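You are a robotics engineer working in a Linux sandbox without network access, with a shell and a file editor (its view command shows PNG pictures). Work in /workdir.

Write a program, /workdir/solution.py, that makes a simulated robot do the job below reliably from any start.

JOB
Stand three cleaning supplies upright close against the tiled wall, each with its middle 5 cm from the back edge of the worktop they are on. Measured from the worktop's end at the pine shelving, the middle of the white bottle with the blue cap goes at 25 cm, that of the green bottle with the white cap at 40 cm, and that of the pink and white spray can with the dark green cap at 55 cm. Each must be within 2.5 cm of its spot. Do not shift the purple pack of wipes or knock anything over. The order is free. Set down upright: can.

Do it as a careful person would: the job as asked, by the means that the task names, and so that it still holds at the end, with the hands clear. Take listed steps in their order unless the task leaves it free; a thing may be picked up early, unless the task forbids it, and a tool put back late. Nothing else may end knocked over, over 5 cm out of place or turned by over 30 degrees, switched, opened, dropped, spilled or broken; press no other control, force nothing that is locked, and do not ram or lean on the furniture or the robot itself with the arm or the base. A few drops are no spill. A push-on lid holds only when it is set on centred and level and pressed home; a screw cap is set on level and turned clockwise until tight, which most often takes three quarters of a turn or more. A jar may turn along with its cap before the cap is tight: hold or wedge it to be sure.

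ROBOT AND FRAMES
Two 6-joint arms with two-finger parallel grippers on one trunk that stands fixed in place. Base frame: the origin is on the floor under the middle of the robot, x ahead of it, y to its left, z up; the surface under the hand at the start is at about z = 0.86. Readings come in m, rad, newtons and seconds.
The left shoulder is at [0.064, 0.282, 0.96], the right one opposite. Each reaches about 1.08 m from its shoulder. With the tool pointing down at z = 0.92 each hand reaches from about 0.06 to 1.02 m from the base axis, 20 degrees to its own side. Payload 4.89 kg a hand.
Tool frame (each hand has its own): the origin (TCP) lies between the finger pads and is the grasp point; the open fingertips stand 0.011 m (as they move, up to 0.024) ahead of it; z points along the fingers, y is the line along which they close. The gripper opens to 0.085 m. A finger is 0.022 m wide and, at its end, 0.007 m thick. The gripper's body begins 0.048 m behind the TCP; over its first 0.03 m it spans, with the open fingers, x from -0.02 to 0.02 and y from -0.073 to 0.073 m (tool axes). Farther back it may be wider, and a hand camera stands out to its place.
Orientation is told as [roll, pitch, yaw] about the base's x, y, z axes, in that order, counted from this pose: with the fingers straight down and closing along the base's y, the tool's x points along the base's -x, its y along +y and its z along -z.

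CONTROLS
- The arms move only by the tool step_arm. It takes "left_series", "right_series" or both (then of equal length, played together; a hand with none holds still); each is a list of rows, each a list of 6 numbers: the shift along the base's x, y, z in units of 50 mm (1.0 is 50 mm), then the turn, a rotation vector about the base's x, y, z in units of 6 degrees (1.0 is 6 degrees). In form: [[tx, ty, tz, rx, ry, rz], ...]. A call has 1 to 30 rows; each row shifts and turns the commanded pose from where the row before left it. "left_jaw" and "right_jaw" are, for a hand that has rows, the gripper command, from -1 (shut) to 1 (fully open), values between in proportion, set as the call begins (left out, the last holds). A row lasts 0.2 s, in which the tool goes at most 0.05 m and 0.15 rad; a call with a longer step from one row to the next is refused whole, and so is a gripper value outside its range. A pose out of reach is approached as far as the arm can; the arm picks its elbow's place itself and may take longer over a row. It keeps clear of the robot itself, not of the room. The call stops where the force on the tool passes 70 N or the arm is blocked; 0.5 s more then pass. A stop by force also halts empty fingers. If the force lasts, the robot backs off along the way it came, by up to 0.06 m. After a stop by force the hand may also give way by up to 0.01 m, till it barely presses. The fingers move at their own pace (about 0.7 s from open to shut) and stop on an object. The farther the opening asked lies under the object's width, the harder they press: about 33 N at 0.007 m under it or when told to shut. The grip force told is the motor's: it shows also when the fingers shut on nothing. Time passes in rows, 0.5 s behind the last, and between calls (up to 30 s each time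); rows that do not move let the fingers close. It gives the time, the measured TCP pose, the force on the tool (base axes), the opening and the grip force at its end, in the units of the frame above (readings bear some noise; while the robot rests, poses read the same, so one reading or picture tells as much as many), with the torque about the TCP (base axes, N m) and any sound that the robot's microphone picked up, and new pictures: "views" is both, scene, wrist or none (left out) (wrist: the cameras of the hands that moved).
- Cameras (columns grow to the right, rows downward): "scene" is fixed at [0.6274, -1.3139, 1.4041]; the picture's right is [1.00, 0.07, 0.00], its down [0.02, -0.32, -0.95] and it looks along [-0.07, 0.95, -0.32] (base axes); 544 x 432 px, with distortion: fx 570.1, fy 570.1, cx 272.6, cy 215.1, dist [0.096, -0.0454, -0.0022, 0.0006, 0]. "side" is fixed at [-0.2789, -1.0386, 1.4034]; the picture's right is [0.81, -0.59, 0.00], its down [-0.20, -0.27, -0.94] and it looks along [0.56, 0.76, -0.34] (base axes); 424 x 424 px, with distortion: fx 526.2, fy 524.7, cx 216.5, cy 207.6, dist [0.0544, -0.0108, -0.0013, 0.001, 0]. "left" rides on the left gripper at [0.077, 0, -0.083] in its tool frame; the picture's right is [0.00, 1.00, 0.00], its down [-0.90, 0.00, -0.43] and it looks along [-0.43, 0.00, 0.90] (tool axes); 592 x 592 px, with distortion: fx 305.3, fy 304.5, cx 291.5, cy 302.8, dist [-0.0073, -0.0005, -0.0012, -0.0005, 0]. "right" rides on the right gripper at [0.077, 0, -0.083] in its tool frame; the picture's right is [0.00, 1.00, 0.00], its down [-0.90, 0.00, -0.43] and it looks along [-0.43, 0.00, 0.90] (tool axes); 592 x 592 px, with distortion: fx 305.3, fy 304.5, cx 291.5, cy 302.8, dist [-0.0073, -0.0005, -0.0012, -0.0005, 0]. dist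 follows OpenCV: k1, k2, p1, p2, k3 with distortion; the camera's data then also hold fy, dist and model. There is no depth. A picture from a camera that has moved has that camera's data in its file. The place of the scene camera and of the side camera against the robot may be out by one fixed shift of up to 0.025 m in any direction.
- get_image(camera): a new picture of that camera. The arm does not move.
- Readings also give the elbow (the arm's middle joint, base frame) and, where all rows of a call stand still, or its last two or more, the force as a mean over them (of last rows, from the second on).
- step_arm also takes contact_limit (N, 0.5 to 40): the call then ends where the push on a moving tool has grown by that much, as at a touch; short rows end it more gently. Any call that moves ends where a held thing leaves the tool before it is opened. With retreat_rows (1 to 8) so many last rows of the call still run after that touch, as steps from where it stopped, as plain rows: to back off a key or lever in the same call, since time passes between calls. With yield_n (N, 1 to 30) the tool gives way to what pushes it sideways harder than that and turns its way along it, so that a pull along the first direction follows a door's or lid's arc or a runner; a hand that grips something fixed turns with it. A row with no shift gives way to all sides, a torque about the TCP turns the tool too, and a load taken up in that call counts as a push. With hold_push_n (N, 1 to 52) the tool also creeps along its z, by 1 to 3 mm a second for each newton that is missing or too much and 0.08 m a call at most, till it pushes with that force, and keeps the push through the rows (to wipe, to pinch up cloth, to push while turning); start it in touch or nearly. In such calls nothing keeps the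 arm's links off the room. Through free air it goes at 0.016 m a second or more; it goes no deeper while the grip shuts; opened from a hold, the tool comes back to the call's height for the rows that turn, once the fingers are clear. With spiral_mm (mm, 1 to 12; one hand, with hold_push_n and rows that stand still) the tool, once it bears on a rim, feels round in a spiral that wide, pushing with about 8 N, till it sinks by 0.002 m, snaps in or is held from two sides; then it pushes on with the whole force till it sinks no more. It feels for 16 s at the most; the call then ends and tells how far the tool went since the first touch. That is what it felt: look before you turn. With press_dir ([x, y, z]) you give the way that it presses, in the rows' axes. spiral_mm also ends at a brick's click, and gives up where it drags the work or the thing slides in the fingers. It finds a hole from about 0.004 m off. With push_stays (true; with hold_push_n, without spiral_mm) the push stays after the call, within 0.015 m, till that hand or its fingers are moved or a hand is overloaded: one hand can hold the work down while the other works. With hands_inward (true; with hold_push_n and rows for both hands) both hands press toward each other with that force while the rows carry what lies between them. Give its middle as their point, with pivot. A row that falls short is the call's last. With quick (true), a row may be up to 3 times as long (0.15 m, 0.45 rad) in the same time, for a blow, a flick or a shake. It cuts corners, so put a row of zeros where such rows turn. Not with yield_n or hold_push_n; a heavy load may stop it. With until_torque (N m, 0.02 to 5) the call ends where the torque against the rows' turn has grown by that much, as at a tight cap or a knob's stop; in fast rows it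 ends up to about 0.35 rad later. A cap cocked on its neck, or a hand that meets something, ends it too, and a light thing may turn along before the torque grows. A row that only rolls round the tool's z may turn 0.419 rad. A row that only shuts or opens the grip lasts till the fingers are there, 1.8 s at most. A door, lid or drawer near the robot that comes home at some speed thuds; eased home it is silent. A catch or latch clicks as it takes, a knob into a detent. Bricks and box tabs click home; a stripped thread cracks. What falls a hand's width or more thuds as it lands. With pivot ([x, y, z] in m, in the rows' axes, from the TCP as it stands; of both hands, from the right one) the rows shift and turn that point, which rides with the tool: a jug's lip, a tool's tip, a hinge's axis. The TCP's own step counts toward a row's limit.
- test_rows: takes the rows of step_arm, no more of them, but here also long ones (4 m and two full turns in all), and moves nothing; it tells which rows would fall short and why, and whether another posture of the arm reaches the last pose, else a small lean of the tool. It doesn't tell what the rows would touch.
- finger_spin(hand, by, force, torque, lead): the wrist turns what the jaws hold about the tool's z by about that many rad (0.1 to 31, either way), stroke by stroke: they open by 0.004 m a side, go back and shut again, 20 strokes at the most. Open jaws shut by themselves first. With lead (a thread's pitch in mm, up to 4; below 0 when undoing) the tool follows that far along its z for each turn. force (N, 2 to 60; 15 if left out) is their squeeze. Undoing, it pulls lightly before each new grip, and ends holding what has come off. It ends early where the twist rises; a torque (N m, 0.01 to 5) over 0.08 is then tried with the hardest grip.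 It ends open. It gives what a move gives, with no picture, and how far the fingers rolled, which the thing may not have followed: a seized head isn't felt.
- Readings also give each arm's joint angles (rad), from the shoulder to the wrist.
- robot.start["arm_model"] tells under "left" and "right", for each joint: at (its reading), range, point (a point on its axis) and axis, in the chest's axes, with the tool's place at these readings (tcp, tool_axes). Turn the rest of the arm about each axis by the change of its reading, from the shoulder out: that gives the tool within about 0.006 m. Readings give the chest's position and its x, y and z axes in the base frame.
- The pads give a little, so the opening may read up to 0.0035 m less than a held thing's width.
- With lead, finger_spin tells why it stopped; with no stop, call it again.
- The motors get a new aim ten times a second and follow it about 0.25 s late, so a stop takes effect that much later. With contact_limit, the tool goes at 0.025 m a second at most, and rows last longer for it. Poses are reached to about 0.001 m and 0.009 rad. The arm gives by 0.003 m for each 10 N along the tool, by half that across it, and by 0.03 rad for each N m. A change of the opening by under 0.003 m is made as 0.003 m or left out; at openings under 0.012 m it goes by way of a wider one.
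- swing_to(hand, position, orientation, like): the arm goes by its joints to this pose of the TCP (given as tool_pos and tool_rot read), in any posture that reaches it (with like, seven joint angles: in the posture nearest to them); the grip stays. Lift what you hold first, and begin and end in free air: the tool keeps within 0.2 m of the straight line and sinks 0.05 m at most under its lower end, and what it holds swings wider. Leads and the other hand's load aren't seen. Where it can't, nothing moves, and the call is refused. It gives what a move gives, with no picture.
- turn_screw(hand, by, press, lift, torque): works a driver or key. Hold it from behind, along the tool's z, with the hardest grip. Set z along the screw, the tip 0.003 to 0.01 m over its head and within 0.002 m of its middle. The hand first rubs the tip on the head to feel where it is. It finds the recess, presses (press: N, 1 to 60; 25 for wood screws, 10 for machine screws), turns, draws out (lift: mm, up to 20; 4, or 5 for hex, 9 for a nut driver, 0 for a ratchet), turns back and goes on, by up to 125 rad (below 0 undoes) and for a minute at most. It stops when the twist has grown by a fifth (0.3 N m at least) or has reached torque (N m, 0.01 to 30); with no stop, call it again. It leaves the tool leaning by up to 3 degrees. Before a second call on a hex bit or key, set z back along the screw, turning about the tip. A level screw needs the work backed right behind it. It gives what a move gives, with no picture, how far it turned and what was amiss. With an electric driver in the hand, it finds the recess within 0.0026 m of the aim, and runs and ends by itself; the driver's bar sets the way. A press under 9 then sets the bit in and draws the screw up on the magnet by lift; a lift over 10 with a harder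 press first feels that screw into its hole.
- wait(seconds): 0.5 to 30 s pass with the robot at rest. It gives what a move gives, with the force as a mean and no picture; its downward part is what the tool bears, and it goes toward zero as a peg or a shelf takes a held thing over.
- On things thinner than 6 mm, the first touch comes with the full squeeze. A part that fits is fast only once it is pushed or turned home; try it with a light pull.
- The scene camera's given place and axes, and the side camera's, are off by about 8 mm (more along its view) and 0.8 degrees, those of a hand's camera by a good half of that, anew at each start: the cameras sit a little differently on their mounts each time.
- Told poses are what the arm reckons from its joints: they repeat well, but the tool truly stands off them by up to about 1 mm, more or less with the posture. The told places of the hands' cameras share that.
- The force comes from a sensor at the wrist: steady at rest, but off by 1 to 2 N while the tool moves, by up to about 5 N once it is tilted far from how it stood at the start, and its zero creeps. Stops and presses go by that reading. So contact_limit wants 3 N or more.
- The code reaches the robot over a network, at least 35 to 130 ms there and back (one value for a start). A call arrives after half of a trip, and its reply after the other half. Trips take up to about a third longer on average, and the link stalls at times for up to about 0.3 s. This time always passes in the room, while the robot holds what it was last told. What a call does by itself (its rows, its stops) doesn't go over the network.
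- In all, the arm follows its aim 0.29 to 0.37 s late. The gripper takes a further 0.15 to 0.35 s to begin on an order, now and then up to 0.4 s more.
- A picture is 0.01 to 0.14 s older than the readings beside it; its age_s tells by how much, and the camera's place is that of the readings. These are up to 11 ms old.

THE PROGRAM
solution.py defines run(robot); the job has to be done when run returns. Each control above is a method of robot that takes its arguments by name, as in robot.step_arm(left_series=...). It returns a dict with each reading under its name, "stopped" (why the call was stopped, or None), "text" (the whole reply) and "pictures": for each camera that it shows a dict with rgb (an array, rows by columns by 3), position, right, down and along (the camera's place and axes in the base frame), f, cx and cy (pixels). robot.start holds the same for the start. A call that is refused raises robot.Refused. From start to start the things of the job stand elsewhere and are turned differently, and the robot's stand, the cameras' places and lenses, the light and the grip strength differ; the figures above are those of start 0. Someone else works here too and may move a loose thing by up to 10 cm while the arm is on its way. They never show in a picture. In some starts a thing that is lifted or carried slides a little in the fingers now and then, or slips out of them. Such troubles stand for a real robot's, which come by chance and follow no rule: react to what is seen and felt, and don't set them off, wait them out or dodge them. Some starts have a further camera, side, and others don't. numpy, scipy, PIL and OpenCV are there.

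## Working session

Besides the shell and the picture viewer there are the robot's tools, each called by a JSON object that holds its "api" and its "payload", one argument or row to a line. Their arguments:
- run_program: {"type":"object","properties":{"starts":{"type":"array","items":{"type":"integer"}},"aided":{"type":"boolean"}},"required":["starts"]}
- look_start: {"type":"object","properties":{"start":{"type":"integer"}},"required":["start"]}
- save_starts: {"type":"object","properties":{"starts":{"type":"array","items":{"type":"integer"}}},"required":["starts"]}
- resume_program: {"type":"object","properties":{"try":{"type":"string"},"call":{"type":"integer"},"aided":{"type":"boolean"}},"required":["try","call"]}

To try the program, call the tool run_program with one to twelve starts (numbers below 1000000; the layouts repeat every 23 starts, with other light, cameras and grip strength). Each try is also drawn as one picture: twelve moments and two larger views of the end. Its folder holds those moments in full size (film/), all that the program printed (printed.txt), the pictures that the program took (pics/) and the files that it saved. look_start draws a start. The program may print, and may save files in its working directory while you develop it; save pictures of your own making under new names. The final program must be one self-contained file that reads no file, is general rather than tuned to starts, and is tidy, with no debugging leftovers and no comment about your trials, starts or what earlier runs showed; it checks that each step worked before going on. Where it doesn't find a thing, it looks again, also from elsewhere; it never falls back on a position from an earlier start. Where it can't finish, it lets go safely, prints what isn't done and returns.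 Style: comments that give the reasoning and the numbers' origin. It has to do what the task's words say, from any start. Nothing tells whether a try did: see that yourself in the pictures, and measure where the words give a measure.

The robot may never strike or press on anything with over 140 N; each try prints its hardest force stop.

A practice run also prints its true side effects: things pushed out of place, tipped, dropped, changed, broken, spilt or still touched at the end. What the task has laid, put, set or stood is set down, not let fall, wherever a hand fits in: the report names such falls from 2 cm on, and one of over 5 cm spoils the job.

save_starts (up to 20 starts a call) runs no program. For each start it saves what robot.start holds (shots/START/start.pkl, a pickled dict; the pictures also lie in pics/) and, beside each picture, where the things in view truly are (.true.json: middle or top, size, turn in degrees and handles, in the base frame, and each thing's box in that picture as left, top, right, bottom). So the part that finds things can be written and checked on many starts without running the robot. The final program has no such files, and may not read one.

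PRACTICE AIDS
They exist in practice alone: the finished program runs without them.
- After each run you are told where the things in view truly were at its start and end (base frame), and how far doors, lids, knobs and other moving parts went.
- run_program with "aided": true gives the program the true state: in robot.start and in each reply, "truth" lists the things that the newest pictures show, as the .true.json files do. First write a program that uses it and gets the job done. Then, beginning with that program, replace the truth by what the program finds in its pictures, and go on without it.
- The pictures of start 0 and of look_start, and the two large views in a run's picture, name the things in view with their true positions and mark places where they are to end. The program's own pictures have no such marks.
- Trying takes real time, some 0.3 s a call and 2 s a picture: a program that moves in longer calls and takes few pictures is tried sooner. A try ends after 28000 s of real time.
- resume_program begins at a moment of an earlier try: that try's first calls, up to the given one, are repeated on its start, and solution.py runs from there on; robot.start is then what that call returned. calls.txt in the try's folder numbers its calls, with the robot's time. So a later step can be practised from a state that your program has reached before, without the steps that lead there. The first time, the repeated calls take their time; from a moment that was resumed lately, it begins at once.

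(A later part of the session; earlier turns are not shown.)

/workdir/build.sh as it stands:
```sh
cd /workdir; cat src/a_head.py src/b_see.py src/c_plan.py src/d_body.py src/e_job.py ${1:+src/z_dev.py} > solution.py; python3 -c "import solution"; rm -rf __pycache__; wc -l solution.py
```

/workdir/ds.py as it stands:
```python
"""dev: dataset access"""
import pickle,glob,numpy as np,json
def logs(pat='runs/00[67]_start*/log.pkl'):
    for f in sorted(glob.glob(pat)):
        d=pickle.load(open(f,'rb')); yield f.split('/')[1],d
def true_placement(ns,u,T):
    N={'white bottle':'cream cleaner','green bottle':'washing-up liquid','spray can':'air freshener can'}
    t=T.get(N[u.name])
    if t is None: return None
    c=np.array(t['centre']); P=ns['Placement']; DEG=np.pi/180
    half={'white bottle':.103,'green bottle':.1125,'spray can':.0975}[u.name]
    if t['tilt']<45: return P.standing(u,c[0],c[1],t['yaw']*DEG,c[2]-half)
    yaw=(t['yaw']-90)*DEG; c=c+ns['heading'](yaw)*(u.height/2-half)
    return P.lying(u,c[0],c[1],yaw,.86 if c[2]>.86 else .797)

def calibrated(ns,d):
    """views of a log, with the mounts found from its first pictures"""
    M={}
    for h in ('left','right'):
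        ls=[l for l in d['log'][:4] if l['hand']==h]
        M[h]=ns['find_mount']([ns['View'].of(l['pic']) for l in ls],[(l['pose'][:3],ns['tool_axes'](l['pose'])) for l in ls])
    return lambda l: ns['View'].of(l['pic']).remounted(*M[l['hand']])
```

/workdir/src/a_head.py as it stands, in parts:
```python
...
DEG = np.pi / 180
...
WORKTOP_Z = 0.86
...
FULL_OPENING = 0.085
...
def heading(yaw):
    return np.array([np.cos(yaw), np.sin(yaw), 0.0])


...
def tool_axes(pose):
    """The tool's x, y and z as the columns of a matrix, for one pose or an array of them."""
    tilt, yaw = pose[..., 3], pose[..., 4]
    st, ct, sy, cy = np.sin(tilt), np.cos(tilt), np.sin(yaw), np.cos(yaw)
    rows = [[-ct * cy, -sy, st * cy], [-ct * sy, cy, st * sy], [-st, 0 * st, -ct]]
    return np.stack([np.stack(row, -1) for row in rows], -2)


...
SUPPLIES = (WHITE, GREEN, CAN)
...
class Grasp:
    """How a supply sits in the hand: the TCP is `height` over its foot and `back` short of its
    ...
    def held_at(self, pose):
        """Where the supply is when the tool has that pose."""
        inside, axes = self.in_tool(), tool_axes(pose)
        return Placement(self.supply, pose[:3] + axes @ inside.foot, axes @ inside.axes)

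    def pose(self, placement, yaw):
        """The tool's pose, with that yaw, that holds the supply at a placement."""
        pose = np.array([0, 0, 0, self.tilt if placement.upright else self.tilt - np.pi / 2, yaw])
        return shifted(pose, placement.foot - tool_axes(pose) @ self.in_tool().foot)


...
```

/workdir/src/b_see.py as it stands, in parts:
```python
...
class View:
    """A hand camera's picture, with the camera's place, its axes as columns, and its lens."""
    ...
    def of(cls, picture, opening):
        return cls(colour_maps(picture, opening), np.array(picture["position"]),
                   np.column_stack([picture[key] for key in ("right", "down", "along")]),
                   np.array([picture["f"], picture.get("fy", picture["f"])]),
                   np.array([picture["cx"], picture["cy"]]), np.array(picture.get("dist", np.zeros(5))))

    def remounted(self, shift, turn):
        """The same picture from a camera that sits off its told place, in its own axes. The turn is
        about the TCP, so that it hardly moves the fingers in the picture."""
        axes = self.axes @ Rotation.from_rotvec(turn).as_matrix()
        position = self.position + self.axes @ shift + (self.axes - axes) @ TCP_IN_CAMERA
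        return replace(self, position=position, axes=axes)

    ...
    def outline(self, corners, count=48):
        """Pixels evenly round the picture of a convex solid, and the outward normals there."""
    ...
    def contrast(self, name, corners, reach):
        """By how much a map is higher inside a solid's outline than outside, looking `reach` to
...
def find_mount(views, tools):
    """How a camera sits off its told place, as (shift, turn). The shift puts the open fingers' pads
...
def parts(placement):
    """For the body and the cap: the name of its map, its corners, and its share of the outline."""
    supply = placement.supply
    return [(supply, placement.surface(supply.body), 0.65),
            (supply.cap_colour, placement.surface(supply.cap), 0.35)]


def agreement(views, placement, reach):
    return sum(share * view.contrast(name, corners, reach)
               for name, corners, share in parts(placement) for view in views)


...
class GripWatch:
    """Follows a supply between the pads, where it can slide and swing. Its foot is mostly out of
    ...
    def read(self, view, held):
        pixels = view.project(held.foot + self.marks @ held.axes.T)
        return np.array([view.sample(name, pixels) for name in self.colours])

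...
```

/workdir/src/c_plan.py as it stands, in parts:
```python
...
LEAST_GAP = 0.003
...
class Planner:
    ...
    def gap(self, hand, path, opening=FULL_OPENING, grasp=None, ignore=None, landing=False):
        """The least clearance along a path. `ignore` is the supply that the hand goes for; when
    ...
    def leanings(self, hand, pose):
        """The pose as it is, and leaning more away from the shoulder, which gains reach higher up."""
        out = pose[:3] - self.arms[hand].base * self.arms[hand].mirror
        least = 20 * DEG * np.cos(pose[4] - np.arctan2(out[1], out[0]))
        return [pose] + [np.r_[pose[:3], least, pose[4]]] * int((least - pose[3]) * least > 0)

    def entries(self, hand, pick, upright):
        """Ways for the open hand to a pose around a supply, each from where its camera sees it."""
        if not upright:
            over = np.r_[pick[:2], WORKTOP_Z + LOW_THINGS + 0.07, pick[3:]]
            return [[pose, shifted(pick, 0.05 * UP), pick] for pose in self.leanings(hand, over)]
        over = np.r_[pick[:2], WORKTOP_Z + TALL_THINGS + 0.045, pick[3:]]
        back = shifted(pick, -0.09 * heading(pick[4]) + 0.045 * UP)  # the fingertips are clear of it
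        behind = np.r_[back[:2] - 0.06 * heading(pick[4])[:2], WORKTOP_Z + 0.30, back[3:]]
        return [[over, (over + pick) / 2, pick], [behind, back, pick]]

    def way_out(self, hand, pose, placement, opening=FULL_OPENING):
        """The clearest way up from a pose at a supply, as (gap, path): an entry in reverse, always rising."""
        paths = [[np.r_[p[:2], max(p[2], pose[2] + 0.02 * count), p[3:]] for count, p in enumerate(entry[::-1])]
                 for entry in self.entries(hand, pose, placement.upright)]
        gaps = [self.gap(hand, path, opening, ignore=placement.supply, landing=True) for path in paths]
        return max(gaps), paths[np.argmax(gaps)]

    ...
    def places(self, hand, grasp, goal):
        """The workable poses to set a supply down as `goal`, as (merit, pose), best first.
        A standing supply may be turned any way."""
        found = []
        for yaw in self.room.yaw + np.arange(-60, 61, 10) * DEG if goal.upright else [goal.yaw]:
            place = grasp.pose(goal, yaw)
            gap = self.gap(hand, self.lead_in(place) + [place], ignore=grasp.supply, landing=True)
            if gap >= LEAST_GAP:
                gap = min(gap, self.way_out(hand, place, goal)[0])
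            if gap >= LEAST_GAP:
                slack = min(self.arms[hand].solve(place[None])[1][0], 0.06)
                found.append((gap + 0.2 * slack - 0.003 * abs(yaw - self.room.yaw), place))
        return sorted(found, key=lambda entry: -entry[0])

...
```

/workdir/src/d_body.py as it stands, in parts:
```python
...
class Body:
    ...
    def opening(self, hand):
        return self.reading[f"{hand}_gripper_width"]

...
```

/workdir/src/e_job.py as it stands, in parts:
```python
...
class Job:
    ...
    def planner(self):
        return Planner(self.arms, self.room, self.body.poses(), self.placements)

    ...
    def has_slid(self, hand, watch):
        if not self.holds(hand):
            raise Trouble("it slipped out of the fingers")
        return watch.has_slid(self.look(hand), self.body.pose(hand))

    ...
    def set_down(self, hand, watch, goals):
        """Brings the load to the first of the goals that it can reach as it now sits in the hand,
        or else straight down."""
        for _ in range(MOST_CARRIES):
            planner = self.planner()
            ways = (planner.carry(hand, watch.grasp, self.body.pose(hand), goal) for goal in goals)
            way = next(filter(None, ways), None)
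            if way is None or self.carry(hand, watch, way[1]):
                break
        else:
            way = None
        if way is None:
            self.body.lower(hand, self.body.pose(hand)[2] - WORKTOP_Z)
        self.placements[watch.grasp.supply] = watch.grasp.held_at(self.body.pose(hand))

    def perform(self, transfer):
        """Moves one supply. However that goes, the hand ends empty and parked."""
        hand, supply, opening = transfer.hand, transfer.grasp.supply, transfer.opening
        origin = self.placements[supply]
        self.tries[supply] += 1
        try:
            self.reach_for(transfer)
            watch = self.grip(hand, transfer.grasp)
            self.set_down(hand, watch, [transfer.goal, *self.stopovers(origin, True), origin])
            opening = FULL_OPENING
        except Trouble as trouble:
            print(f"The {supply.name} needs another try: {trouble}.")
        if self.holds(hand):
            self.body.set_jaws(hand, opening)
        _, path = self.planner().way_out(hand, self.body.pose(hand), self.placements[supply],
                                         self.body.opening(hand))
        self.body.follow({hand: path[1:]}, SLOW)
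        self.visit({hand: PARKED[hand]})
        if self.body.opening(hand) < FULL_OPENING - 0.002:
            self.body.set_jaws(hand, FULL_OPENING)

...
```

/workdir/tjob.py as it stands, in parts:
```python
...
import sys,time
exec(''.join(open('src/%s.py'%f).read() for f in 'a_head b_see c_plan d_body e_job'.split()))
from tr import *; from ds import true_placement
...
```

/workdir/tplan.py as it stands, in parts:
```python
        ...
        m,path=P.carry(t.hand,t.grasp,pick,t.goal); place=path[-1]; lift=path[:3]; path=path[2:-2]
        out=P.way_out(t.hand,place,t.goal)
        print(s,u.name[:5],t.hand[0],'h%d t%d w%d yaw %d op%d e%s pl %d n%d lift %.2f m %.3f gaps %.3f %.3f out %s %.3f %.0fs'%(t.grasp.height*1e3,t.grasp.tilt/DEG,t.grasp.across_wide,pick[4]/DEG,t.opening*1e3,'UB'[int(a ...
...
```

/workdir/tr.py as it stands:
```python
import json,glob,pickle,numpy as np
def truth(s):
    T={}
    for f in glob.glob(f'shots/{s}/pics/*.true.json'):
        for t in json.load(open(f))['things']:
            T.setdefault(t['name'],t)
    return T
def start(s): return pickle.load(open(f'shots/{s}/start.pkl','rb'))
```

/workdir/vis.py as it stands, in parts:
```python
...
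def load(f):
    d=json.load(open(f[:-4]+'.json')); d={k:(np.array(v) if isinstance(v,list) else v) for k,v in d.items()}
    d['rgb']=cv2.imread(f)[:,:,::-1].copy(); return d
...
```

```bash
cd /workdir && cat thand.py; python3 - <<'E'
import pickle,glob,collections
for f in sorted(glob.glob('runs/00[678]*/log.pkl')):
    d=pickle.load(open(f,'rb')); print(f,dict(collections.Counter(l['tag'] for l in d['log'])))
print(d['log'][8].keys())
E
```

```text
import sys,time
exec(open('src/a_head.py').read()+open('src/b_see.py').read())
from ds import *; from draw import crop; from mont import mont
np.set_printoptions(linewidth=200,suppress=True)
cases=[]
for name,d in logs('runs/00[678]_start*/log.pkl'):
    V=calibrated(globals(),d)
    for i,l in enumerate(d['log']):
        if l['tag'] not in('around','lifted','carried','touch','offset'): continue
        u=[s for s in SUPPLIES if s.name==l['supply']][0]
        tp=true_placement(globals(),u,l['truth']); ps=l['pose']
        g=Grasp(u,ps[2]-tp.foot[2],(tp.foot-ps[:3])@heading(ps[4]),ps[3]); v=V(l)
        for k in list(v.maps):
            if k not in ('white',u,*u.colours): del v.maps[k]
        if l['tag']=='around': ref=(v,ps,g); continue
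        cases.append((name,i,l['tag'],u,ref,v,ps,g))
for KA,KC in eval(sys.argv[1]):
    E={}
    for name,i,tag,u,ref,v,ps,g in cases:
        t0=time.time(); f=GripWatch(*ref).update(v,ps); dt=time.time()-t0
        e=[(f.height-g.height)*1e3,(f.held_at(ps).foot-g.held_at(ps).foot)@heading(ps[4])*1e3,(f.tilt-g.tilt)/DEG]
        E.setdefault((tag=='offset',u.name),[]).append(e)
        if len(sys.argv)>2 and (abs(e[0])>6 or abs(e[2])>4): print(name,i,tag,u.name,np.round(e),'true',round((g.height-ref[2].height)*1e3),round((g.tilt-ref[2].tilt)/DEG))
    print(KA,KC,'%.2fs'%dt)
    for k in sorted(E): e=abs(np.array(E[k])); print('  ',k,len(e),'mean',e.mean(0).round(1),'max',e.max(0).round(1))
runs/006_start0/log.pkl {'survey': 2, 'near': 2, 'park': 4, 'over': 3, 'around': 3, 'shut': 3, 'lifted': 3, 'carried': 3, 'hover': 2, 'touch': 2, 'open': 2, 'back': 2, 'up': 2, 'trouble': 1}
runs/007_start1/log.pkl {'survey': 2, 'near': 2, 'park': 5, 'over': 3, 'around': 3, 'lifted': 2, 'carried': 2, 'hover': 2, 'touch': 2, 'back': 2, 'up': 2, 'trouble': 1, 'trouble2': 1, 'final': 2}
runs/007_start10/log.pkl {'survey': 2, 'near': 2, 'park': 5, 'over': 3, 'around': 3, 'lifted': 3, 'carried': 3, 'hover': 3, 'touch': 3, 'back': 3, 'up': 3, 'final': 2}
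runs/007_start2/log.pkl {'survey': 2, 'near': 2, 'park': 5, 'over': 3, 'around': 3, 'lifted': 3, 'carried': 3, 'hover': 3, 'touch': 3, 'back': 3, 'up': 3, 'final': 2}
runs/007_start4/log.pkl {'survey': 2, 'near': 2, 'park': 5, 'over': 3, 'around': 3, 'lifted': 3, 'carried': 3, 'hover': 3, 'touch': 3, 'back': 3, 'up': 3, 'final': 2}
runs/007_start5/log.pkl {'survey': 2, 'near': 2, 'park': 5, 'over': 3, 'around': 3, 'trouble': 1, 'trouble2': 1, 'lifted': 2, 'carried': 2, 'hover': 2, 'touch': 2, 'back': 2, 'up': 2, 'final': 2}
runs/007_start6/log.pkl {'survey': 2, 'near': 2, 'park': 5, 'over': 3, 'around': 3, 'lifted': 3, 'carried': 3, 'hover': 3, 'touch': 3, 'back': 3, 'up': 3, 'final': 2}
runs/007_start7/log.pkl {'survey': 2, 'near': 2, 'park': 5, 'over': 3, 'around': 3, 'lifted': 3, 'carried': 3, 'hover': 3, 'touch': 3, 'back': 3, 'up': 3, 'final': 2}
runs/007_start8/log.pkl {'survey': 2, 'near': 2, 'park': 5, 'over': 3, 'around': 3, 'lifted': 3, 'carried': 3, 'hover': 3, 'touch': 3, 'back': 3, 'up': 3, 'final': 2}
runs/008_start14/log.pkl {'survey': 2, 'near': 2, 'park': 5, 'over': 3, 'around': 3, 'offset': 21}
runs/008_start15/log.pkl {'survey': 2, 'near': 2, 'park': 5, 'over': 3, 'around': 3, 'offset': 20, 'trouble': 1, 'trouble2': 1}
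dict_keys(['tag', 'hand', 'pic', 'truth', 'seen', 'pose', 'opening', 'supply'])
```

```bash
cd /workdir && cat > mkcases.py <<'E'
import sys,pickle
exec(''.join(open('src/%s.py'%f).read() for f in 'a_head b_see'.split()))
from ds import logs,true_placement
cases=[]
for name,d in logs('runs/00[678]_start*/log.pkl'):
    M={}
    for h in ('left','right'):
        ls=[l for l in d['log'][:4] if l['hand']==h]
        M[h]=find_mount([View.of(l['pic'],.085) for l in ls],[(l['pose'][:3],tool_axes(l['pose'])) for l in ls])
    for i,l in enumerate(d['log']):
        if l['tag'] not in('around','lifted','carried','hover','touch','offset'): continue
        u=[s for s in SUPPLIES if s.name==l['supply']][0]
        tp=true_placement(globals(),u,l['truth']); ps=l['pose']
        if tp is None: continue
        g=(ps[2]-tp.foot[2],(tp.foot-ps[:3])@heading(ps[4]),ps[3],False); shot=(l['pic'],l['opening'],M[l['hand']],ps)
        if l['tag']=='around': ref=(shot,g); continue
        cases.append(('%s %d'%(name[4:],i),l['tag'],SUPPLIES.index(u),ref,ref[1],shot,g))
d=pickle.load(open('runs/011_start55/pics.pkl','rb'))
shot=lambda i:(d['pics'][i]['pic'],d['pics'][i]['opening'],d['mounts'][d['pics'][i]['hand']],d['pics'][i]['pose'])
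g0=(.14,.01,55*DEG,False)
cases.append(('s55 84','big',0,(shot(74),g0),(.156,.017,56*DEG,False),shot(84),(.212,.02,56*DEG,False)))
cases.append(('s55 84','big',0,(shot(74),g0),g0,shot(84),(.212,.02,56*DEG,False)))
pickle.dump(cases,open('/tmp/cases.pkl','wb')); print(len(cases))
E
python3 mkcases.py; cat > twatch.py <<'E'
import sys,time,pickle
src=''.join(open('src/%s.py'%f).read() for f in 'a_head b_see'.split())
for a in sys.argv[2:]:
    x,y=a.split('=>'); assert x in src,x; src=src.replace(x,y)
exec(src); np.set_printoptions(linewidth=200,suppress=True)
E={}; t0=time.time(); V=lambda s:View.of(s[0],s[1]).remounted(*s[2])
for name,tag,k,(rs,rg),g0,sh,g in pickle.load(open('/tmp/cases.pkl','rb')):
    if sys.argv[1]!='all' and tag not in sys.argv[1]: continue
    u=SUPPLIES[k]; w=GripWatch(V(rs),rs[3],Grasp(u,*rg)); w.grasp=Grasp(u,*g0); g=Grasp(u,*g); ps=sh[3]
    s=w.has_slid(V(sh),ps); f=w.grasp
    e=[(f.height-g.height)*1e3,(f.held_at(ps).foot-g.held_at(ps).foot)@heading(ps[4])*1e3,(f.tilt-g.tilt)/DEG]
    E.setdefault((tag if tag in('offset','big') else 'held',u.name[:5]),[]).append(e+[s])
    if abs(e[0])>9 or abs(e[2])>6 or abs(e[1])>14: print(name,tag,u.name[:5],np.round(e),'true',round((g.height-rg[0])*1e3),round((g.tilt-rg[2])/DEG))
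for k in sorted(E): e=abs(np.array(E[k])); print('  ',k,len(e),'mean',e.mean(0).round(1),'max',e.max(0).round(1))
print('%.0fs'%(time.time()-t0))
E
python3 twatch.py all
```

```text
141
s55 84 big white [  29. -169.   37.] true 72 1
s55 84 big white [-10. -87.  23.] true 72 1
   ('big', 'white') 2 mean [ 19.6 128.1  29.7   1. ] max [ 29.2 169.   36.7   1. ]
   ('held', 'green') 36 mean [0.6 0.6 0.2 0. ] max [1.3 1.5 0.5 0. ]
   ('held', 'spray') 34 mean [0.6 0.3 0.2 0. ] max [1.2 0.9 0.5 0. ]
   ('held', 'white') 28 mean [0.6 0.5 0.1 0. ] max [1.3 1.4 0.4 0. ]
   ('offset', 'green') 14 mean [1.4 0.6 0.7 1. ] max [3.5 1.2 1.9 1. ]
   ('offset', 'spray') 13 mean [1.2 1.2 0.8 1. ] max [3.1 3.1 2.  1. ]
   ('offset', 'white') 14 mean [3.6 0.9 1.3 0.9] max [7.8 2.6 5.9 1. ]
40s
```

```bash
cd /workdir && cat > t1.py <<'E'
import sys,time,pickle
exec(''.join(open('src/%s.py'%f).read() for f in 'a_head b_see'.split())); np.set_printoptions(linewidth=200,suppress=True)
V=lambda s:View.of(s[0],s[1]).remounted(*s[2])
name,tag,k,(rs,rg),g0,sh,g=pickle.load(open('/tmp/cases.pkl','rb'))[-1]
u=SUPPLIES[k]; w=GripWatch(V(rs),rs[3],Grasp(u,*rg)); v=V(sh); im=np.asarray(sh[0]['rgb'])[:,:,::-1].copy(); ims=[]
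for n in [(.212,.02,56),(.212,.01,56),(.212,.0,56),(.205,.01,56),(.212,.01,65),(.238,-.006,89),(.202,.0,79)]:
    held=Grasp(u,n[0],n[1],n[2]*DEG).held_at(sh[3])
    print(n,'agree %.3f'%agreement([v],held,.003),[round(float(v.contrast(a,c,.003)),2) for a,c,_ in parts(held)],'mismatch %.3f'%np.nanmean(np.square(w.read(v,held)-w.looks)),np.isfinite(w.read(v,held)-w.looks).mean().round(2))
    i2=im.copy()
    for a,c,_ in parts(held):
        for q in v.outline(c)[0]: cv2.circle(i2,tuple(int(x) for x in q),2,(0,255,0),-1)
    ims.append(i2[:480,180:420])
cv2.imwrite('pics/a.png',np.hstack(ims))
E
python3 t1.py
```

```text
(0.212, 0.02, 56) agree 0.018 [-0.03, 0.11] mismatch 0.305 0.45
(0.212, 0.01, 56) agree 0.055 [0.0, 0.16] mismatch 0.278 0.38
(0.212, 0.0, 56) agree 0.045 [-0.01, 0.15] mismatch 0.276 0.32
(0.205, 0.01, 56) agree 0.040 [0.05, 0.01] mismatch 0.289 0.42
(0.212, 0.01, 65) agree -0.001 [-0.02, 0.04] mismatch 0.258 0.28
(0.238, -0.006, 89) agree 0.058 [-0.0, 0.17] mismatch 0.072 0.08
(0.202, 0.0, 79) agree 0.037 [0.01, 0.1] mismatch 0.247 0.22
```

View /workdir/pics/a.png

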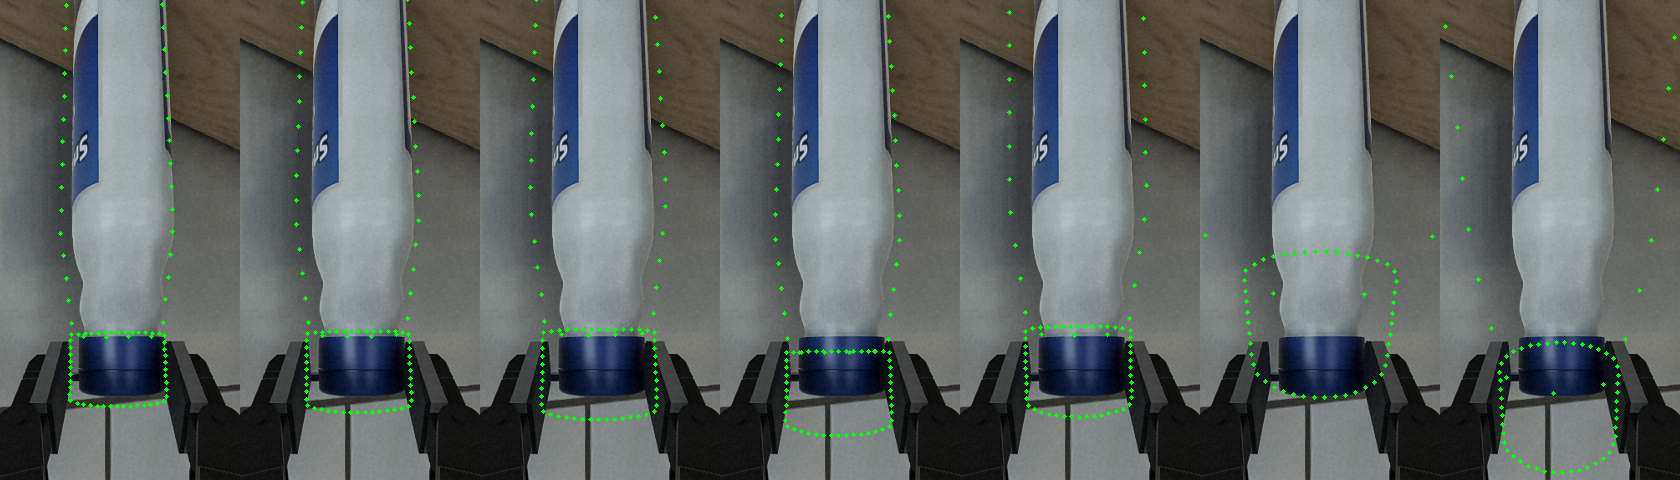

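```bash
cd /workdir && A='mismatch = np.nanmean(np.r_[np.square(self.read(view, held) - self.looks).ravel(), 1])'
(python3 twatch.py "big offset" "$A=>mismatch = np.nanmean(np.r_[np.square(self.read(view, held) - self.looks).ravel(), np.full(self.looks.size // 10, 0.4)])" > /tmp/a.txt &
python3 twatch.py "big offset" "$A=>mismatch = np.nanmean(np.r_[np.square(self.read(view, held) - self.looks).ravel(), np.full(self.looks.size // 20, 0.7)])" > /tmp/b.txt; wait); cat /tmp/a.txt /tmp/b.txt
(python3 twatch.py "big offset" "$A=>mismatch = np.nanmean(np.r_[np.square(self.read(view, held) - self.looks).ravel(), np.full(self.looks.size // 10, 0.4)])" "0.3 * agreement=>0.6 * agreement" > /tmp/a.txt &
python3 twatch.py "big offset" "$A=>mismatch = np.nanmean(np.r_[np.square(self.read(view, held) - self.looks).ravel(), np.full(self.looks.size // 10, 0.4)])" "0.009 * change=>0.018 * change" > /tmp/b.txt; wait); cat /tmp/a.txt /tmp/b.txt
```

```text
s55 84 big white [ 0. 22. -0.] true 72 1
s55 84 big white [-10. -88.  23.] true 72 1
   ('big', 'white') 2 mean [ 5.4 54.9 11.4  1. ] max [10.4 87.7 22.6  1. ]
   ('offset', 'green') 14 mean [1.5 0.6 0.7 1. ] max [3.5 1.7 1.5 1. ]
   ('offset', 'spray') 13 mean [1.2 1.4 0.6 1. ] max [3.4 4.  1.8 1. ]
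   ('offset', 'white') 14 mean [2.9 0.8 1.1 0.9] max [7.6 1.9 3.2 1. ]
12s
s55 84 big white [ 0. 21.  0.] true 72 1
s55 84 big white [-15.  12.  -6.] true 72 1
   ('big', 'white') 2 mean [ 7.5 16.4  3.1  1. ] max [14.7 20.9  6.1  1. ]
   ('offset', 'green') 14 mean [1.5 0.7 0.7 1. ] max [3.5 1.5 1.3 1. ]
   ('offset', 'spray') 13 mean [1.3 1.4 0.7 1. ] max [3.2 3.8 1.8 1. ]
   ('offset', 'white') 14 mean [2.8 0.6 1.1 0.9] max [7.6 1.9 3.1 1. ]
12s
start14 31 offset white [-2. 43. -8.] true 59 0
s55 84 big white [-0. 21.  1.] true 72 1
s55 84 big white [ -5.  30. -14.] true 72 1
   ('big', 'white') 2 mean [ 2.8 25.4  7.2  1. ] max [ 5.4 29.5 13.5  1. ]
   ('offset', 'green') 14 mean [1.8 1.  0.7 1. ] max [3.8 2.3 2.2 1. ]
   ('offset', 'spray') 13 mean [1.9 1.7 0.5 0.9] max [7.2 4.4 1.2 1. ]
   ('offset', 'white') 14 mean [3.3 4.  1.8 0.9] max [ 8.6 43.2  8.1  1. ]
12s
s55 84 big white [ 0. 27. -5.] true 72 1
s55 84 big white [-49.   7.  -4.] true 72 1
   ('big', 'white') 2 mean [25. 17.  5.  1.] max [49.5 26.8  5.4  1. ]
   ('offset', 'green') 14 mean [1.5 0.7 0.8 1. ] max [3.5 1.4 2.3 1. ]
   ('offset', 'spray') 13 mean [1.3 1.3 0.8 1. ] max [3.2 3.4 2.2 1. ]
   ('offset', 'white') 14 mean [3.3 0.8 1.  0.9] max [8.3 2.1 3.2 1. ]
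12s
```

```bash
cd /workdir && cat > ed.py <<'E'
def sub(f,a,b):
    s=open(f).read(); assert s.count(a)==1,(f,a,s.count(a)); open(f,'w').write(s.replace(a,b))
def between(f,a,b,new):
    s=open(f).read(); i=s.index(a); j=s.index(b,i); open(f,'w').write(s[:i]+new+s[j:])
A,B,C,D,J,Z=['src/%s.py'%f for f in 'a_head b_see c_plan d_body e_job z_dev'.split()]
E
python3 - <<'E'
import os,sys; os.chdir('/workdir'); sys.path.insert(0,'.')
from ed import *
sub(B,"""            mismatch = np.nanmean(np.r_[np.square(self.read(view, held) - self.looks).ravel(), 1])
""","""            misses = np.square(self.read(view, held) - self.looks).ravel()
            mismatch = np.nanmean(np.r_[misses, [0.7] * (len(misses) // 20)])  # few marks in sight prove nothing
""")
between(C,"    def way_out(self","    @cache",'''    def way_out(self, hand, pose, supply, opening=FULL_OPENING):
        """The clearest way up from a pose at a supply, as (gap, path): an entry in reverse, always rising."""
        paths = [[np.r_[p[:2], max(p[2], pose[2] + 0.02 * count), p[3:]] for count, p in enumerate(entry[::-1])]
                 for entry in self.entries(hand, pose, upright=pose[2] > WORKTOP_Z + 0.07)]
        gaps = [self.gap(hand, path, opening, ignore=supply, landing=True) for path in paths]
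        return max(gaps), paths[np.argmax(gaps)]

''')
sub(C,"""        return [[over, (over + pick) / 2, pick], [behind, back, pick]]
""","""        return [[pose, (over + pick) / 2, pick] for pose in self.leanings(hand, over)] + [[behind, back, pick]]
""")
sub(C,"gap = min(gap, self.way_out(hand, place, goal)[0])","gap = min(gap, self.way_out(hand, place, grasp.supply)[0])")
sub(C,"self.way_out(hand, place, goal)[0])\n            if gap >= LEAST_GAP:\n                return","self.way_out(hand, place, grasp.supply)[0])\n            if gap >= LEAST_GAP:\n                return")
sub(J,"""        self.placements[watch.grasp.supply] = watch.grasp.held_at(self.body.pose(hand))
""","")
sub(J,"""        _, path = self.planner().way_out(hand, self.body.pose(hand), self.placements[supply],
                                         self.body.opening(hand))
""","""        del self.placements[supply]  # until the next survey; the hand leaves above it
        _, path = self.planner().way_out(hand, self.body.pose(hand), supply, self.body.opening(hand))
""")
E
sed -i 's/P.way_out(t.hand,place,t.goal)/P.way_out(t.hand,place,u)/' tplan.py; python3 tplan.py 0 3; python3 tlie.py k -1 -9 3 5; sh build.sh dev
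```

```text
0 green r h120 t55 w0 yaw 0 op85 eU pl 0 n2 lift 0.14 m 0.073 gaps 0.025 0.025 out U 0.025 3s
0 white r h140 t55 w0 yaw 0 op85 eU pl 20 n2 lift 0.14 m 0.068 gaps 0.024 0.025 out B 0.025 2s
0 spray r h135 t56 w0 yaw 0 op85 eU pl -29 n2 lift 0.14 m 0.067 gaps 0.025 0.025 out U 0.022 1s
3 green l h120 t55 w0 yaw 0 op85 eU pl 0 n2 lift 0.14 m 0.074 gaps 0.025 0.025 out U 0.025 3s
3 spray l h135 t56 w0 yaw 20 op85 eU pl -20 n2 lift 0.14 m 0.070 gaps 0.025 0.025 out U 0.025 1s
3 white l h100 t52 w1 yaw -110 op85 eU pl 40 n2 lift 0.39 m 0.031 gaps 0.025 0.025 out U 0.011 1s
ok   -1 L0 bk0.99 white d0.21 a0.44 y-121 others ['g']: wR(h100 t90)>lie90 wR(h100 t52) 2s
ok   -9 L9 bk1.04 green d0.19 a0.50 y59 others []: gR(h100 t78)>lie90 gR(h100 t52) 2s
ok   3 L18 bk1.04 white d0.12 a0.38 y-7 others []: wR(h100 t115)>lie90 wR(h112 t58) 1s
ok   5 L15 bk0.99 spray d0.73 a0.66 y123 others []: sR(h112 t90)>lie90 sR(h100 t52) 3s
1308 solution.py
```

{"api": "run_program", "payload": {
  "starts": [72,78,80,81,82,86]
}}

```text
start 72: the program ran to its end; ended at 247 s after 128 calls; force stops 0; side effects: none; picture: runs/012_start72/film.png
truly, at the start (base frame, m): cream cleaner middle [0.118, 0.122, 0.82], turned -20.0 degrees; kitchen unit worktop top [0.591, -0.203, 0.86], turned -90.0 degrees; washing-up liquid middle [0.397, 0.0, 0.972], turned 0.0 degrees; air freshener can middle [0.383, 0.151, 0.957], turned -107.0 degrees; pack of floor wipes middle [0.338, -0.381, 0.886], turned 48.0 degrees; lid middle [0.383, 0.151, 1.05], turned -107.0 degrees; wooden scrubbing brush middle [0.54, 0.28, 0.907], turned 0.0 degrees; towel roll middle [0.616, 0.53, 1.051]; sponge middle [0.53, -0.17, 0.876]; vinegar mister button middle [0.703,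 0.42, 0.981], slid to -0.0 (shut 0.0, open 0.004); vinegar mister cap middle [0.703, 0.42, 0.978], turned -70.0 degrees; water mister button middle [0.734, 0.371, 0.981], slid to -0.0 (shut 0.0, open 0.004); water mister cap middle [0.734, 0.371, 0.978], turned -70.0 degrees; spray arm middle [0.545, 0.03, 0.868], turned 84.0 degrees; nail brush middle [0.615, 0.02, 0.877], turned 88.0 degrees; soap mister button middle [0.75, 0.428, 0.981], slid to -0.0 (shut 0.0, open 0.004)
truly, at the end (base frame, m): cream cleaner middle [0.937, 0.195, 0.963], turned 130.0 degrees; kitchen unit worktop top [0.591, -0.203, 0.86], turned -90.0 degrees; washing-up liquid middle [0.938, 0.046, 0.972], turned 15.0 degrees; air freshener can middle [0.936, -0.103, 0.957], turned -147.0 degrees; pack of floor wipes middle [0.338, -0.381, 0.886], turned 48.0 degrees; sesame jar middle [0.582, 0.568, 1.544], turned -90.0 degrees
truly, parts that move: vinegar mister button slides from 0 (shut) to 4 (open) mm: -0 at the start, -0 to -0 on the way, -0 at the end; water mister button slides from 0 (shut) to 4 (open) mm: -0 at the start, -0 to -0 on the way, -0 at the end; soap mister button slides from 0 (shut) to 4 (open) mm: -0 at the start, -0 to -0 on the way, -0 at the end; cream cleaner flip lid turns from 0 (shut) to 150 (open) degrees: 0 at the start, 0 to 0 on the way, -0 at the end; top kitchen unit drawer slides from 0 (shut) to 655 (open) mm: 0 at the start, 0 to 0 on the way, 0 at the end; second kitchen unit drawer slides from 0 (shut) to 655 (open) mm: 0 at the start, 0 to 0 on the way, 0 at the end
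room 0.991 0.445 -0.1
white l h100 t52 w1 yaw -109 op85 ->[0.05 0.25] 
green l h120 t55 w0 yaw -16 op85 ->[0.05 0.4 ] 
spray l h135 t56 w0 yaw 20 op85 ->[0.05 0.55] 
Done: the white bottle stands 4 mm from its spot.
Done: the green bottle stands 5 mm from its spot.
Done: the spray can stands 2 mm from its spot.
clock 247 real 332 pics 54

start 78: the program ran to its end; ended at 365 s after 175 calls; force stops 0; side effects: none; picture: runs/012_start78/film.png
truly, at the start (base frame, m): cream cleaner middle [0.318, 0.048, 0.963], turned 0.0 degrees; kitchen unit worktop top [0.641, -0.303, 0.86], turned -90.0 degrees; washing-up liquid middle [0.853, -0.149, 0.885], turned 150.0 degrees; air freshener can middle [0.442, -0.351, 0.957], turned -45.0 degrees; pack of floor wipes middle [0.354, -0.67, 0.886], turned 89.0 degrees; lid middle [0.442, -0.351, 1.05], turned -45.0 degrees; wooden scrubbing brush middle [0.59, 0.18, 0.907], turned 0.0 degrees; sponge middle [0.58, -0.27, 0.876]; vinegar bowl middle [0.6, -0.44, 0.894], turned 0.0 degrees; cream cleaner flip lid middle [0.318, 0.048, 1.07], turned to -0.0 degrees (shut 0.0, open 150.0); steel scourer middle [0.69, -0.33, 0.877]; vinegar mister cap middle [0.753, 0.32, 0.978], turned -70.0 degrees; water mister button middle [0.784, 0.271, 0.981], slid to -0.0 (shut 0.0, open 0.004); water mister cap middle [0.784, 0.271, 0.978], turned -70.0 degrees; towel roll middle [0.666, 0.43, 1.051]; water jug middle [0.83, -0.44, 0.965], turned -160.0 degrees
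truly, at the end (base frame, m): cream cleaner middle [0.988, 0.097, 0.963], turned 31.0 degrees; kitchen unit worktop top [0.641, -0.303, 0.86], turned -90.0 degrees; washing-up liquid middle [0.989, -0.053, 0.972], turned 91.0 degrees; air freshener can middle [0.986, -0.201, 0.957], turned -15.0 degrees; pack of floor wipes middle [0.354, -0.67, 0.886], turned 89.0 degrees; sesame jar middle [0.632, 0.468, 1.544], turned -90.0 degrees; sign slider middle [0.642, 0.473, 1.278], slid to 0.0 (shut 0.0, open 0.058); semolina jar middle [0.612, 0.598, 1.539], turned -92.0 degrees; dishwasher sign middle [0.671, 0.478, 1.278], turned 0.0 degrees
truly, parts that move: cream cleaner flip lid turns from 0 (shut) to 150 (open) degrees: -0 at the start, -0 to -0 on the way, -0 at the end; water mister button slides from 0 (shut) to 4 (open) mm: -0 at the start, -0 to -0 on the way, -0 at the end; sign slider slides from 0 (shut) to 58 (open) mm: 0 at the start, 0 to 0 on the way, 0 at the end; vinegar mister button slides from 0 (shut) to 4 (open) mm: -0 at the start, -0 to -0 on the way, -0 at the end; soap mister button slides from 0 (shut) to 4 (open) mm: -0 at the start, -0 to -0 on the way, -0 at the end; top kitchen unit drawer slides from 0 (shut) to 655 (open) mm: 0 at the start, 0 to 0 on the way, 0 at the end; second kitchen unit drawer slides from 0 (shut) to 655 (open) mm: 0 at the start, 0 to 0 on the way, 0 at the end
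room 1.043 0.347 0.0
green r h100 t78 w1 yaw 59 op85 ->[0.64 0.54] lying
green r h112 t58 w1 yaw 89 op85 ->[0.05 0.4 ] 
The green bottle needs another try: it is not where it was.
green r h100 t52 w1 yaw 88 op85 ->[0.05 0.4 ] 
spray r h135 t56 w0 yaw -59 op85 ->[0.05 0.55] 
white r h140 t55 w0 yaw 0 op85 ->[0.05 0.25] 
Done: the white bottle stands 2 mm from its spot.
Done: the green bottle stands 3 mm from its spot.
Done: the spray can stands 3 mm from its spot.
clock 365 real 420 pics 72

start 80: the program ran to its end; ended at 250 s after 126 calls; force stops 0; side effects: none; picture: runs/012_start80/film.png
truly, at the start (base frame, m): cream cleaner middle [0.441, 0.379, 0.963], turned 0.0 degrees; kitchen unit worktop top [0.591, -0.253, 0.86], turned -90.0 degrees; washing-up liquid middle [0.452, 0.19, 0.972], turned 0.0 degrees; air freshener can middle [0.325, -0.037, 0.957], turned 12.0 degrees; pack of floor wipes middle [0.286, -0.304, 0.886], turned 7.0 degrees; cream cleaner flip lid middle [0.441, 0.379, 1.07], turned to -0.0 degrees (shut 0.0, open 150.0); wooden scrubbing brush middle [0.54, 0.23, 0.907], turned 0.0 degrees; vinegar mister button middle [0.703, 0.37, 0.981], slid to -0.0 (shut 0.0, open 0.004); vinegar mister cap middle [0.703, 0.37, 0.978], turned -70.0 degrees; towel roll middle [0.616, 0.48, 1.051]; water mister button middle [0.734, 0.321, 0.981], slid to -0.0 (shut 0.0, open 0.004); water mister cap middle [0.734, 0.321, 0.978], turned -70.0 degrees; lid middle [0.325, -0.037, 1.05], turned 12.0 degrees; sponge middle [0.53, -0.22, 0.876]; soap mister button middle [0.75, 0.378, 0.981], slid to -0.0 (shut 0.0, open 0.004); soap mister cap middle [0.75, 0.378, 0.978], turned -70.0 degrees
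truly, at the end (base frame, m): cream cleaner middle [0.938, 0.144, 0.963], turned 8.0 degrees; kitchen unit worktop top [0.591, -0.253, 0.86], turned -90.0 degrees; washing-up liquid middle [0.937, -0.006, 0.973], turned 2.0 degrees; air freshener can middle [0.937, -0.157, 0.957], turned -18.0 degrees; pack of floor wipes middle [0.286, -0.304, 0.886], turned 7.0 degrees; sesame jar middle [0.582, 0.518, 1.544], turned -90.0 degrees; sign slider middle [0.592, 0.523, 1.278], slid to 0.0 (shut 0.0, open 0.058); dishwasher sign middle [0.621, 0.528, 1.278], turned 0.0 degrees
truly, parts that move: cream cleaner flip lid turns from 0 (shut) to 150 (open) degrees: -0 at the start, -0 to -0 on the way, -0 at the end; vinegar mister button slides from 0 (shut) to 4 (open) mm: -0 at the start, -0 to -0 on the way, -0 at the end; water mister button slides from 0 (shut) to 4 (open) mm: -0 at the start, -0 to -0 on the way, -0 at the end; soap mister button slides from 0 (shut) to 4 (open) mm: -0 at the start, -0 to -0 on the way, -0 at the end; sign slider slides from 0 (shut) to 58 (open) mm: 0 at the start, 0 to 0 on the way, 0 at the end; top kitchen unit drawer slides from 0 (shut) to 655 (open) mm: 0 at the start, 0 to 0 on the way, 0 at the end
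room 0.994 0.393 -0.2
green r h125 t47 w0 yaw -2 op85 ->[0.05 0.4 ] 
spray r h135 t56 w0 yaw 0 op85 ->[0.05 0.55] 
white r h140 t55 w0 yaw 21 op85 ->[0.05 0.25] 
Done: the white bottle stands 5 mm from its spot.
Done: the green bottle stands 1 mm from its spot.
Done: the spray can stands 1 mm from its spot.
clock 250 real 320 pics 53

start 81: the program ran to its end; ended at 263 s after 129 calls; force stops 0; side effects: none; picture: runs/012_start81/film.png
truly, at the start (base frame, m): cream cleaner middle [0.551, 0.404, 0.963], turned 0.0 degrees; kitchen unit worktop top [0.641, -0.203, 0.86], turned -90.0 degrees; washing-up liquid middle [0.376, 0.124, 0.972], turned 0.0 degrees; air freshener can middle [0.387, 0.021, 0.957], turned 129.0 degrees; pack of floor wipes middle [0.334, -0.153, 0.886], turned -42.0 degrees; cream cleaner flip lid middle [0.551, 0.404, 1.07], turned to -0.0 degrees (shut 0.0, open 150.0); lid middle [0.387, 0.021, 1.05], turned 129.0 degrees; sponge middle [0.58, -0.17, 0.876]; sign slider middle [0.642, 0.573, 1.278], slid to 0.0 (shut 0.0, open 0.058); towel roll middle [0.666, 0.53, 1.051]; dishwasher sign middle [0.671, 0.578, 1.278], turned 0.0 degrees; vinegar bowl middle [0.6, -0.34, 0.894], turned 0.0 degrees; steel scourer middle [0.69, -0.23, 0.877]; wooden scrubbing brush middle [0.59, 0.28, 0.907], turned 0.0 degrees; spray arm middle [0.595, 0.03, 0.868], turned 84.0 degrees; nail brush middle [0.665, 0.02, 0.877], turned 88.0 degrees
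truly, at the end (base frame, m): cream cleaner middle [0.987, 0.19, 0.963], turned -57.0 degrees; kitchen unit worktop top [0.641, -0.203, 0.86], turned -90.0 degrees; washing-up liquid middle [0.989, 0.043, 0.973], turned 15.0 degrees; air freshener can middle [0.986, -0.106, 0.957], turned 98.0 degrees; pack of floor wipes middle [0.334, -0.153, 0.886], turned -42.0 degrees; sesame jar middle [0.632, 0.568, 1.544], turned -90.0 degrees
truly, parts that move: cream cleaner flip lid turns from 0 (shut) to 150 (open) degrees: -0 at the start, -0 to -0 on the way, -0 at the end; sign slider slides from 0 (shut) to 58 (open) mm: 0 at the start, 0 to 0 on the way, 0 at the end; water mister button slides from 0 (shut) to 4 (open) mm: -0 at the start, -0 to -0 on the way, -0 at the end; vinegar mister button slides from 0 (shut) to 4 (open) mm: -0 at the start, -0 to -0 on the way, -0 at the end; soap mister button slides from 0 (shut) to 4 (open) mm: -0 at the start, -0 to -0 on the way, -0 at the end; top kitchen unit drawer slides from 0 (shut) to 655 (open) mm: 0 at the start, 0 to 0 on the way, 0 at the end; second kitchen unit drawer slides from 0 (shut) to 655 (open) mm: 0 at the start, 0 to 0 on the way, 0 at the end
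room 1.042 0.442 -0.1
green r h120 t55 w0 yaw -6 op85 ->[0.05 0.4 ] 
spray r h135 t56 w0 yaw 0 op85 ->[0.05 0.55] 
white l h145 t47 w1 yaw 86 op85 ->[0.05 0.25] 
Done: the white bottle stands 6 mm from its spot.
Done: the green bottle stands 1 mm from its spot.
Done: the spray can stands 2 mm from its spot.
clock 263 real 322 pics 55

start 82: the program ran to its end; ended at 482 s after 235 calls; force stops 0; side effects: none; picture: runs/012_start82/film.png
truly, at the start (base frame, m): cream cleaner middle [0.528, 0.534, 0.963], turned 0.0 degrees; kitchen unit worktop top [0.591, -0.053, 0.86], turned -90.0 degrees; washing-up liquid middle [0.272, 0.446, 0.972], turned 0.0 degrees; air freshener can middle [0.263, 0.097, 0.957], turned -17.0 degrees; pack of floor wipes middle [0.321, -0.152, 0.886], turned 141.0 degrees; cream cleaner flip lid middle [0.528, 0.534, 1.07], turned to -0.0 degrees (shut 0.0, open 150.0); lid middle [0.263, 0.097, 1.05], turned -17.0 degrees; sponge middle [0.53, -0.02, 0.876]; wooden scrubbing brush middle [0.54, 0.43, 0.907], turned 0.0 degrees; steel scourer middle [0.64, -0.08, 0.877]; vinegar bowl middle [0.55, -0.19, 0.894], turned 0.0 degrees; spray arm middle [0.545, 0.18, 0.868], turned 84.0 degrees; nail brush middle [0.615, 0.17, 0.877], turned 88.0 degrees; towel roll middle [0.616, 0.68, 1.051]; sign slider middle [0.592, 0.723, 1.278], slid to 0.0 (shut 0.0, open 0.058); vinegar mister cap middle [0.703, 0.57, 0.978], turned -70.0 degrees
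truly, at the end (base frame, m): cream cleaner middle [0.936, 0.344, 0.963], turned -55.0 degrees; kitchen unit worktop top [0.591, -0.053, 0.86], turned -90.0 degrees; washing-up liquid middle [0.941, 0.195, 0.972], turned -163.0 degrees; air freshener can middle [0.938, 0.05, 0.957], turned -50.0 degrees; pack of floor wipes middle [0.321, -0.152, 0.886], turned 141.0 degrees
truly, parts that move: cream cleaner flip lid turns from 0 (shut) to 150 (open) degrees: -0 at the start, -0 to -0 on the way, -0 at the end; sign slider slides from 0 (shut) to 58 (open) mm: 0 at the start, 0 to 0 on the way, 0 at the end; vinegar mister button slides from 0 (shut) to 4 (open) mm: -0 at the start, -0 to -0 on the way, -0 at the end; soap mister button slides from 0 (shut) to 4 (open) mm: -0 at the start, -0 to -0 on the way, -0 at the end; water mister button slides from 0 (shut) to 4 (open) mm: -0 at the start, -0 to -0 on the way, -0 at the end; top kitchen unit drawer slides from 0 (shut) to 655 (open) mm: 0 at the start, 0 to 0 on the way, 0 at the end
room 0.993 0.595 0.0
spray l h135 t56 w0 yaw 20 op85 ->[0.05 0.55] 
  stop t=57 stopped in row 8 (left hand): the held thing left the tool; the comman
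The spray can needs another try: it slipped out of the fingers.
spray l h135 t56 w0 yaw 20 op85 ->[0.05 0.55] 
  slid h221 b-3 t48
  slid h221 b0 t53
green l h125 t47 w0 yaw 147 op85 ->[0.05 0.4 ] 
The green bottle needs another try: the fingers shut to 59 mm.
green l h125 t47 w0 yaw 147 op85 ->[0.05 0.4 ] 
The green bottle needs another try: the fingers shut to 58 mm.
green l h125 t47 w0 yaw 154 op85 ->[0.05 0.4 ] 
white l h145 t47 w1 yaw 87 op85 ->[0.05 0.25] 
  stop t=388 stopped in row 8 (left hand): the held thing left the tool; the comman
The white bottle needs another try: it slipped out of the fingers.
white l h140 t55 w1 yaw 30 op85 ->[0.05 0.25] 
Done: the white bottle stands 3 mm from its spot.
Done: the green bottle stands 4 mm from its spot.
Done: the spray can stands 3 mm from its spot.
clock 482 real 543 pics 90

start 86: the program ran to its end; ended at 524 s after 235 calls; force stops 0; side effects: none; picture: runs/012_start86/film.png
truly, at the start (base frame, m): cream cleaner middle [0.232, 0.177, 0.963], turned 0.0 degrees; kitchen unit worktop top [0.591, -0.303, 0.86], turned -90.0 degrees; washing-up liquid middle [0.41, 0.193, 0.972], turned 0.0 degrees; air freshener can middle [0.391, -0.158, 0.957], turned 24.0 degrees; pack of floor wipes middle [0.355, -0.418, 0.886], turned -104.0 degrees; lid middle [0.391, -0.158, 1.05], turned 24.0 degrees; sponge middle [0.53, -0.27, 0.876]; cream cleaner flip lid middle [0.232, 0.177, 1.07], turned to -0.0 degrees (shut 0.0, open 150.0); nail brush middle [0.615, -0.08, 0.877], turned 88.0 degrees; spray arm middle [0.545, -0.07, 0.868], turned 84.0 degrees; steel scourer middle [0.64, -0.33, 0.877]; vinegar bowl middle [0.55, -0.44, 0.894], turned 0.0 degrees; wooden scrubbing brush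 middle [0.54, 0.18, 0.907], turned 0.0 degrees; sign slider middle [0.592, 0.473, 1.278], slid to 0.0 (shut 0.0, open 0.058); towel roll middle [0.616, 0.43, 1.051]; dishwasher sign middle [0.621, 0.478, 1.278], turned 0.0 degrees
truly, at the end (base frame, m): cream cleaner middle [0.232, 0.177, 0.963], turned 0.0 degrees; kitchen unit worktop top [0.591, -0.303, 0.86], turned -90.0 degrees; washing-up liquid middle [0.94, -0.056, 0.973], turned 14.0 degrees; air freshener can middle [0.937, -0.205, 0.957], turned 14.0 degrees; pack of floor wipes middle [0.355, -0.418, 0.886], turned -104.0 degrees; sesame jar middle [0.582, 0.468, 1.544], turned -90.0 degrees; sign slider middle [0.592, 0.473, 1.278], slid to 0.0 (shut 0.0, open 0.058); cream cleaner flip lid middle [0.232, 0.177, 1.07], turned to -0.0 degrees (shut 0.0, open 150.0); semolina jar middle [0.562, 0.598, 1.539], turned -92.0 degrees; dishwasher sign middle [0.621, 0.478, 1.278], turned 0.0 degrees
truly, parts that move: cream cleaner flip lid turns from 0 (shut) to 150 (open) degrees: -0 at the start, -0 to -0 on the way, -0 at the end; sign slider slides from 0 (shut) to 58 (open) mm: 0 at the start, 0 to 0 on the way, 0 at the end; water mister button slides from 0 (shut) to 4 (open) mm: -0 at the start, -0 to -0 on the way, -0 at the end; vinegar mister button slides from 0 (shut) to 4 (open) mm: -0 at the start, -0 to -0 on the way, -0 at the end; soap mister button slides from 0 (shut) to 4 (open) mm: -0 at the start, -0 to -0 on the way, -0 at the end
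room 0.992 0.345 -0.1
spray r h135 t56 w0 yaw -20 op85 ->[0.05 0.55] 
green r h125 t47 w0 yaw -25 op85 ->[0.05 0.4 ] 
white r h140 t55 w0 yaw 180 op85 ->[0.05 0.25] 
The white bottle needs another try: it is not where it was.
white r h140 t55 w0 yaw 180 op85 ->[0.05 0.25] 
The white bottle needs another try: it is not where it was.
white r h140 t55 w0 yaw 180 op85 ->[0.05 0.25] 
The white bottle needs another try: it is not where it was.
white r h140 t55 w0 yaw 180 op85 ->[0.05 0.25] 
The white bottle needs another try: it is not where it was.
white r h140 t55 w0 yaw 180 op85 ->[0.05 0.25] 
The white bottle needs another try: it is not where it was.
white r h140 t55 w0 yaw 179 op85 ->[0.05 0.25] 
The white bottle needs another try: it is not where it was.
white r h140 t55 w0 yaw 180 op85 ->[0.05 0.25] 
The white bottle needs another try: it is not where it was.
Not done: the white bottle stands 714 mm from its spot.
Done: the green bottle stands 3 mm from its spot.
Done: the spray can stands 1 mm from its spot.
clock 524 real 542 pics 86
```

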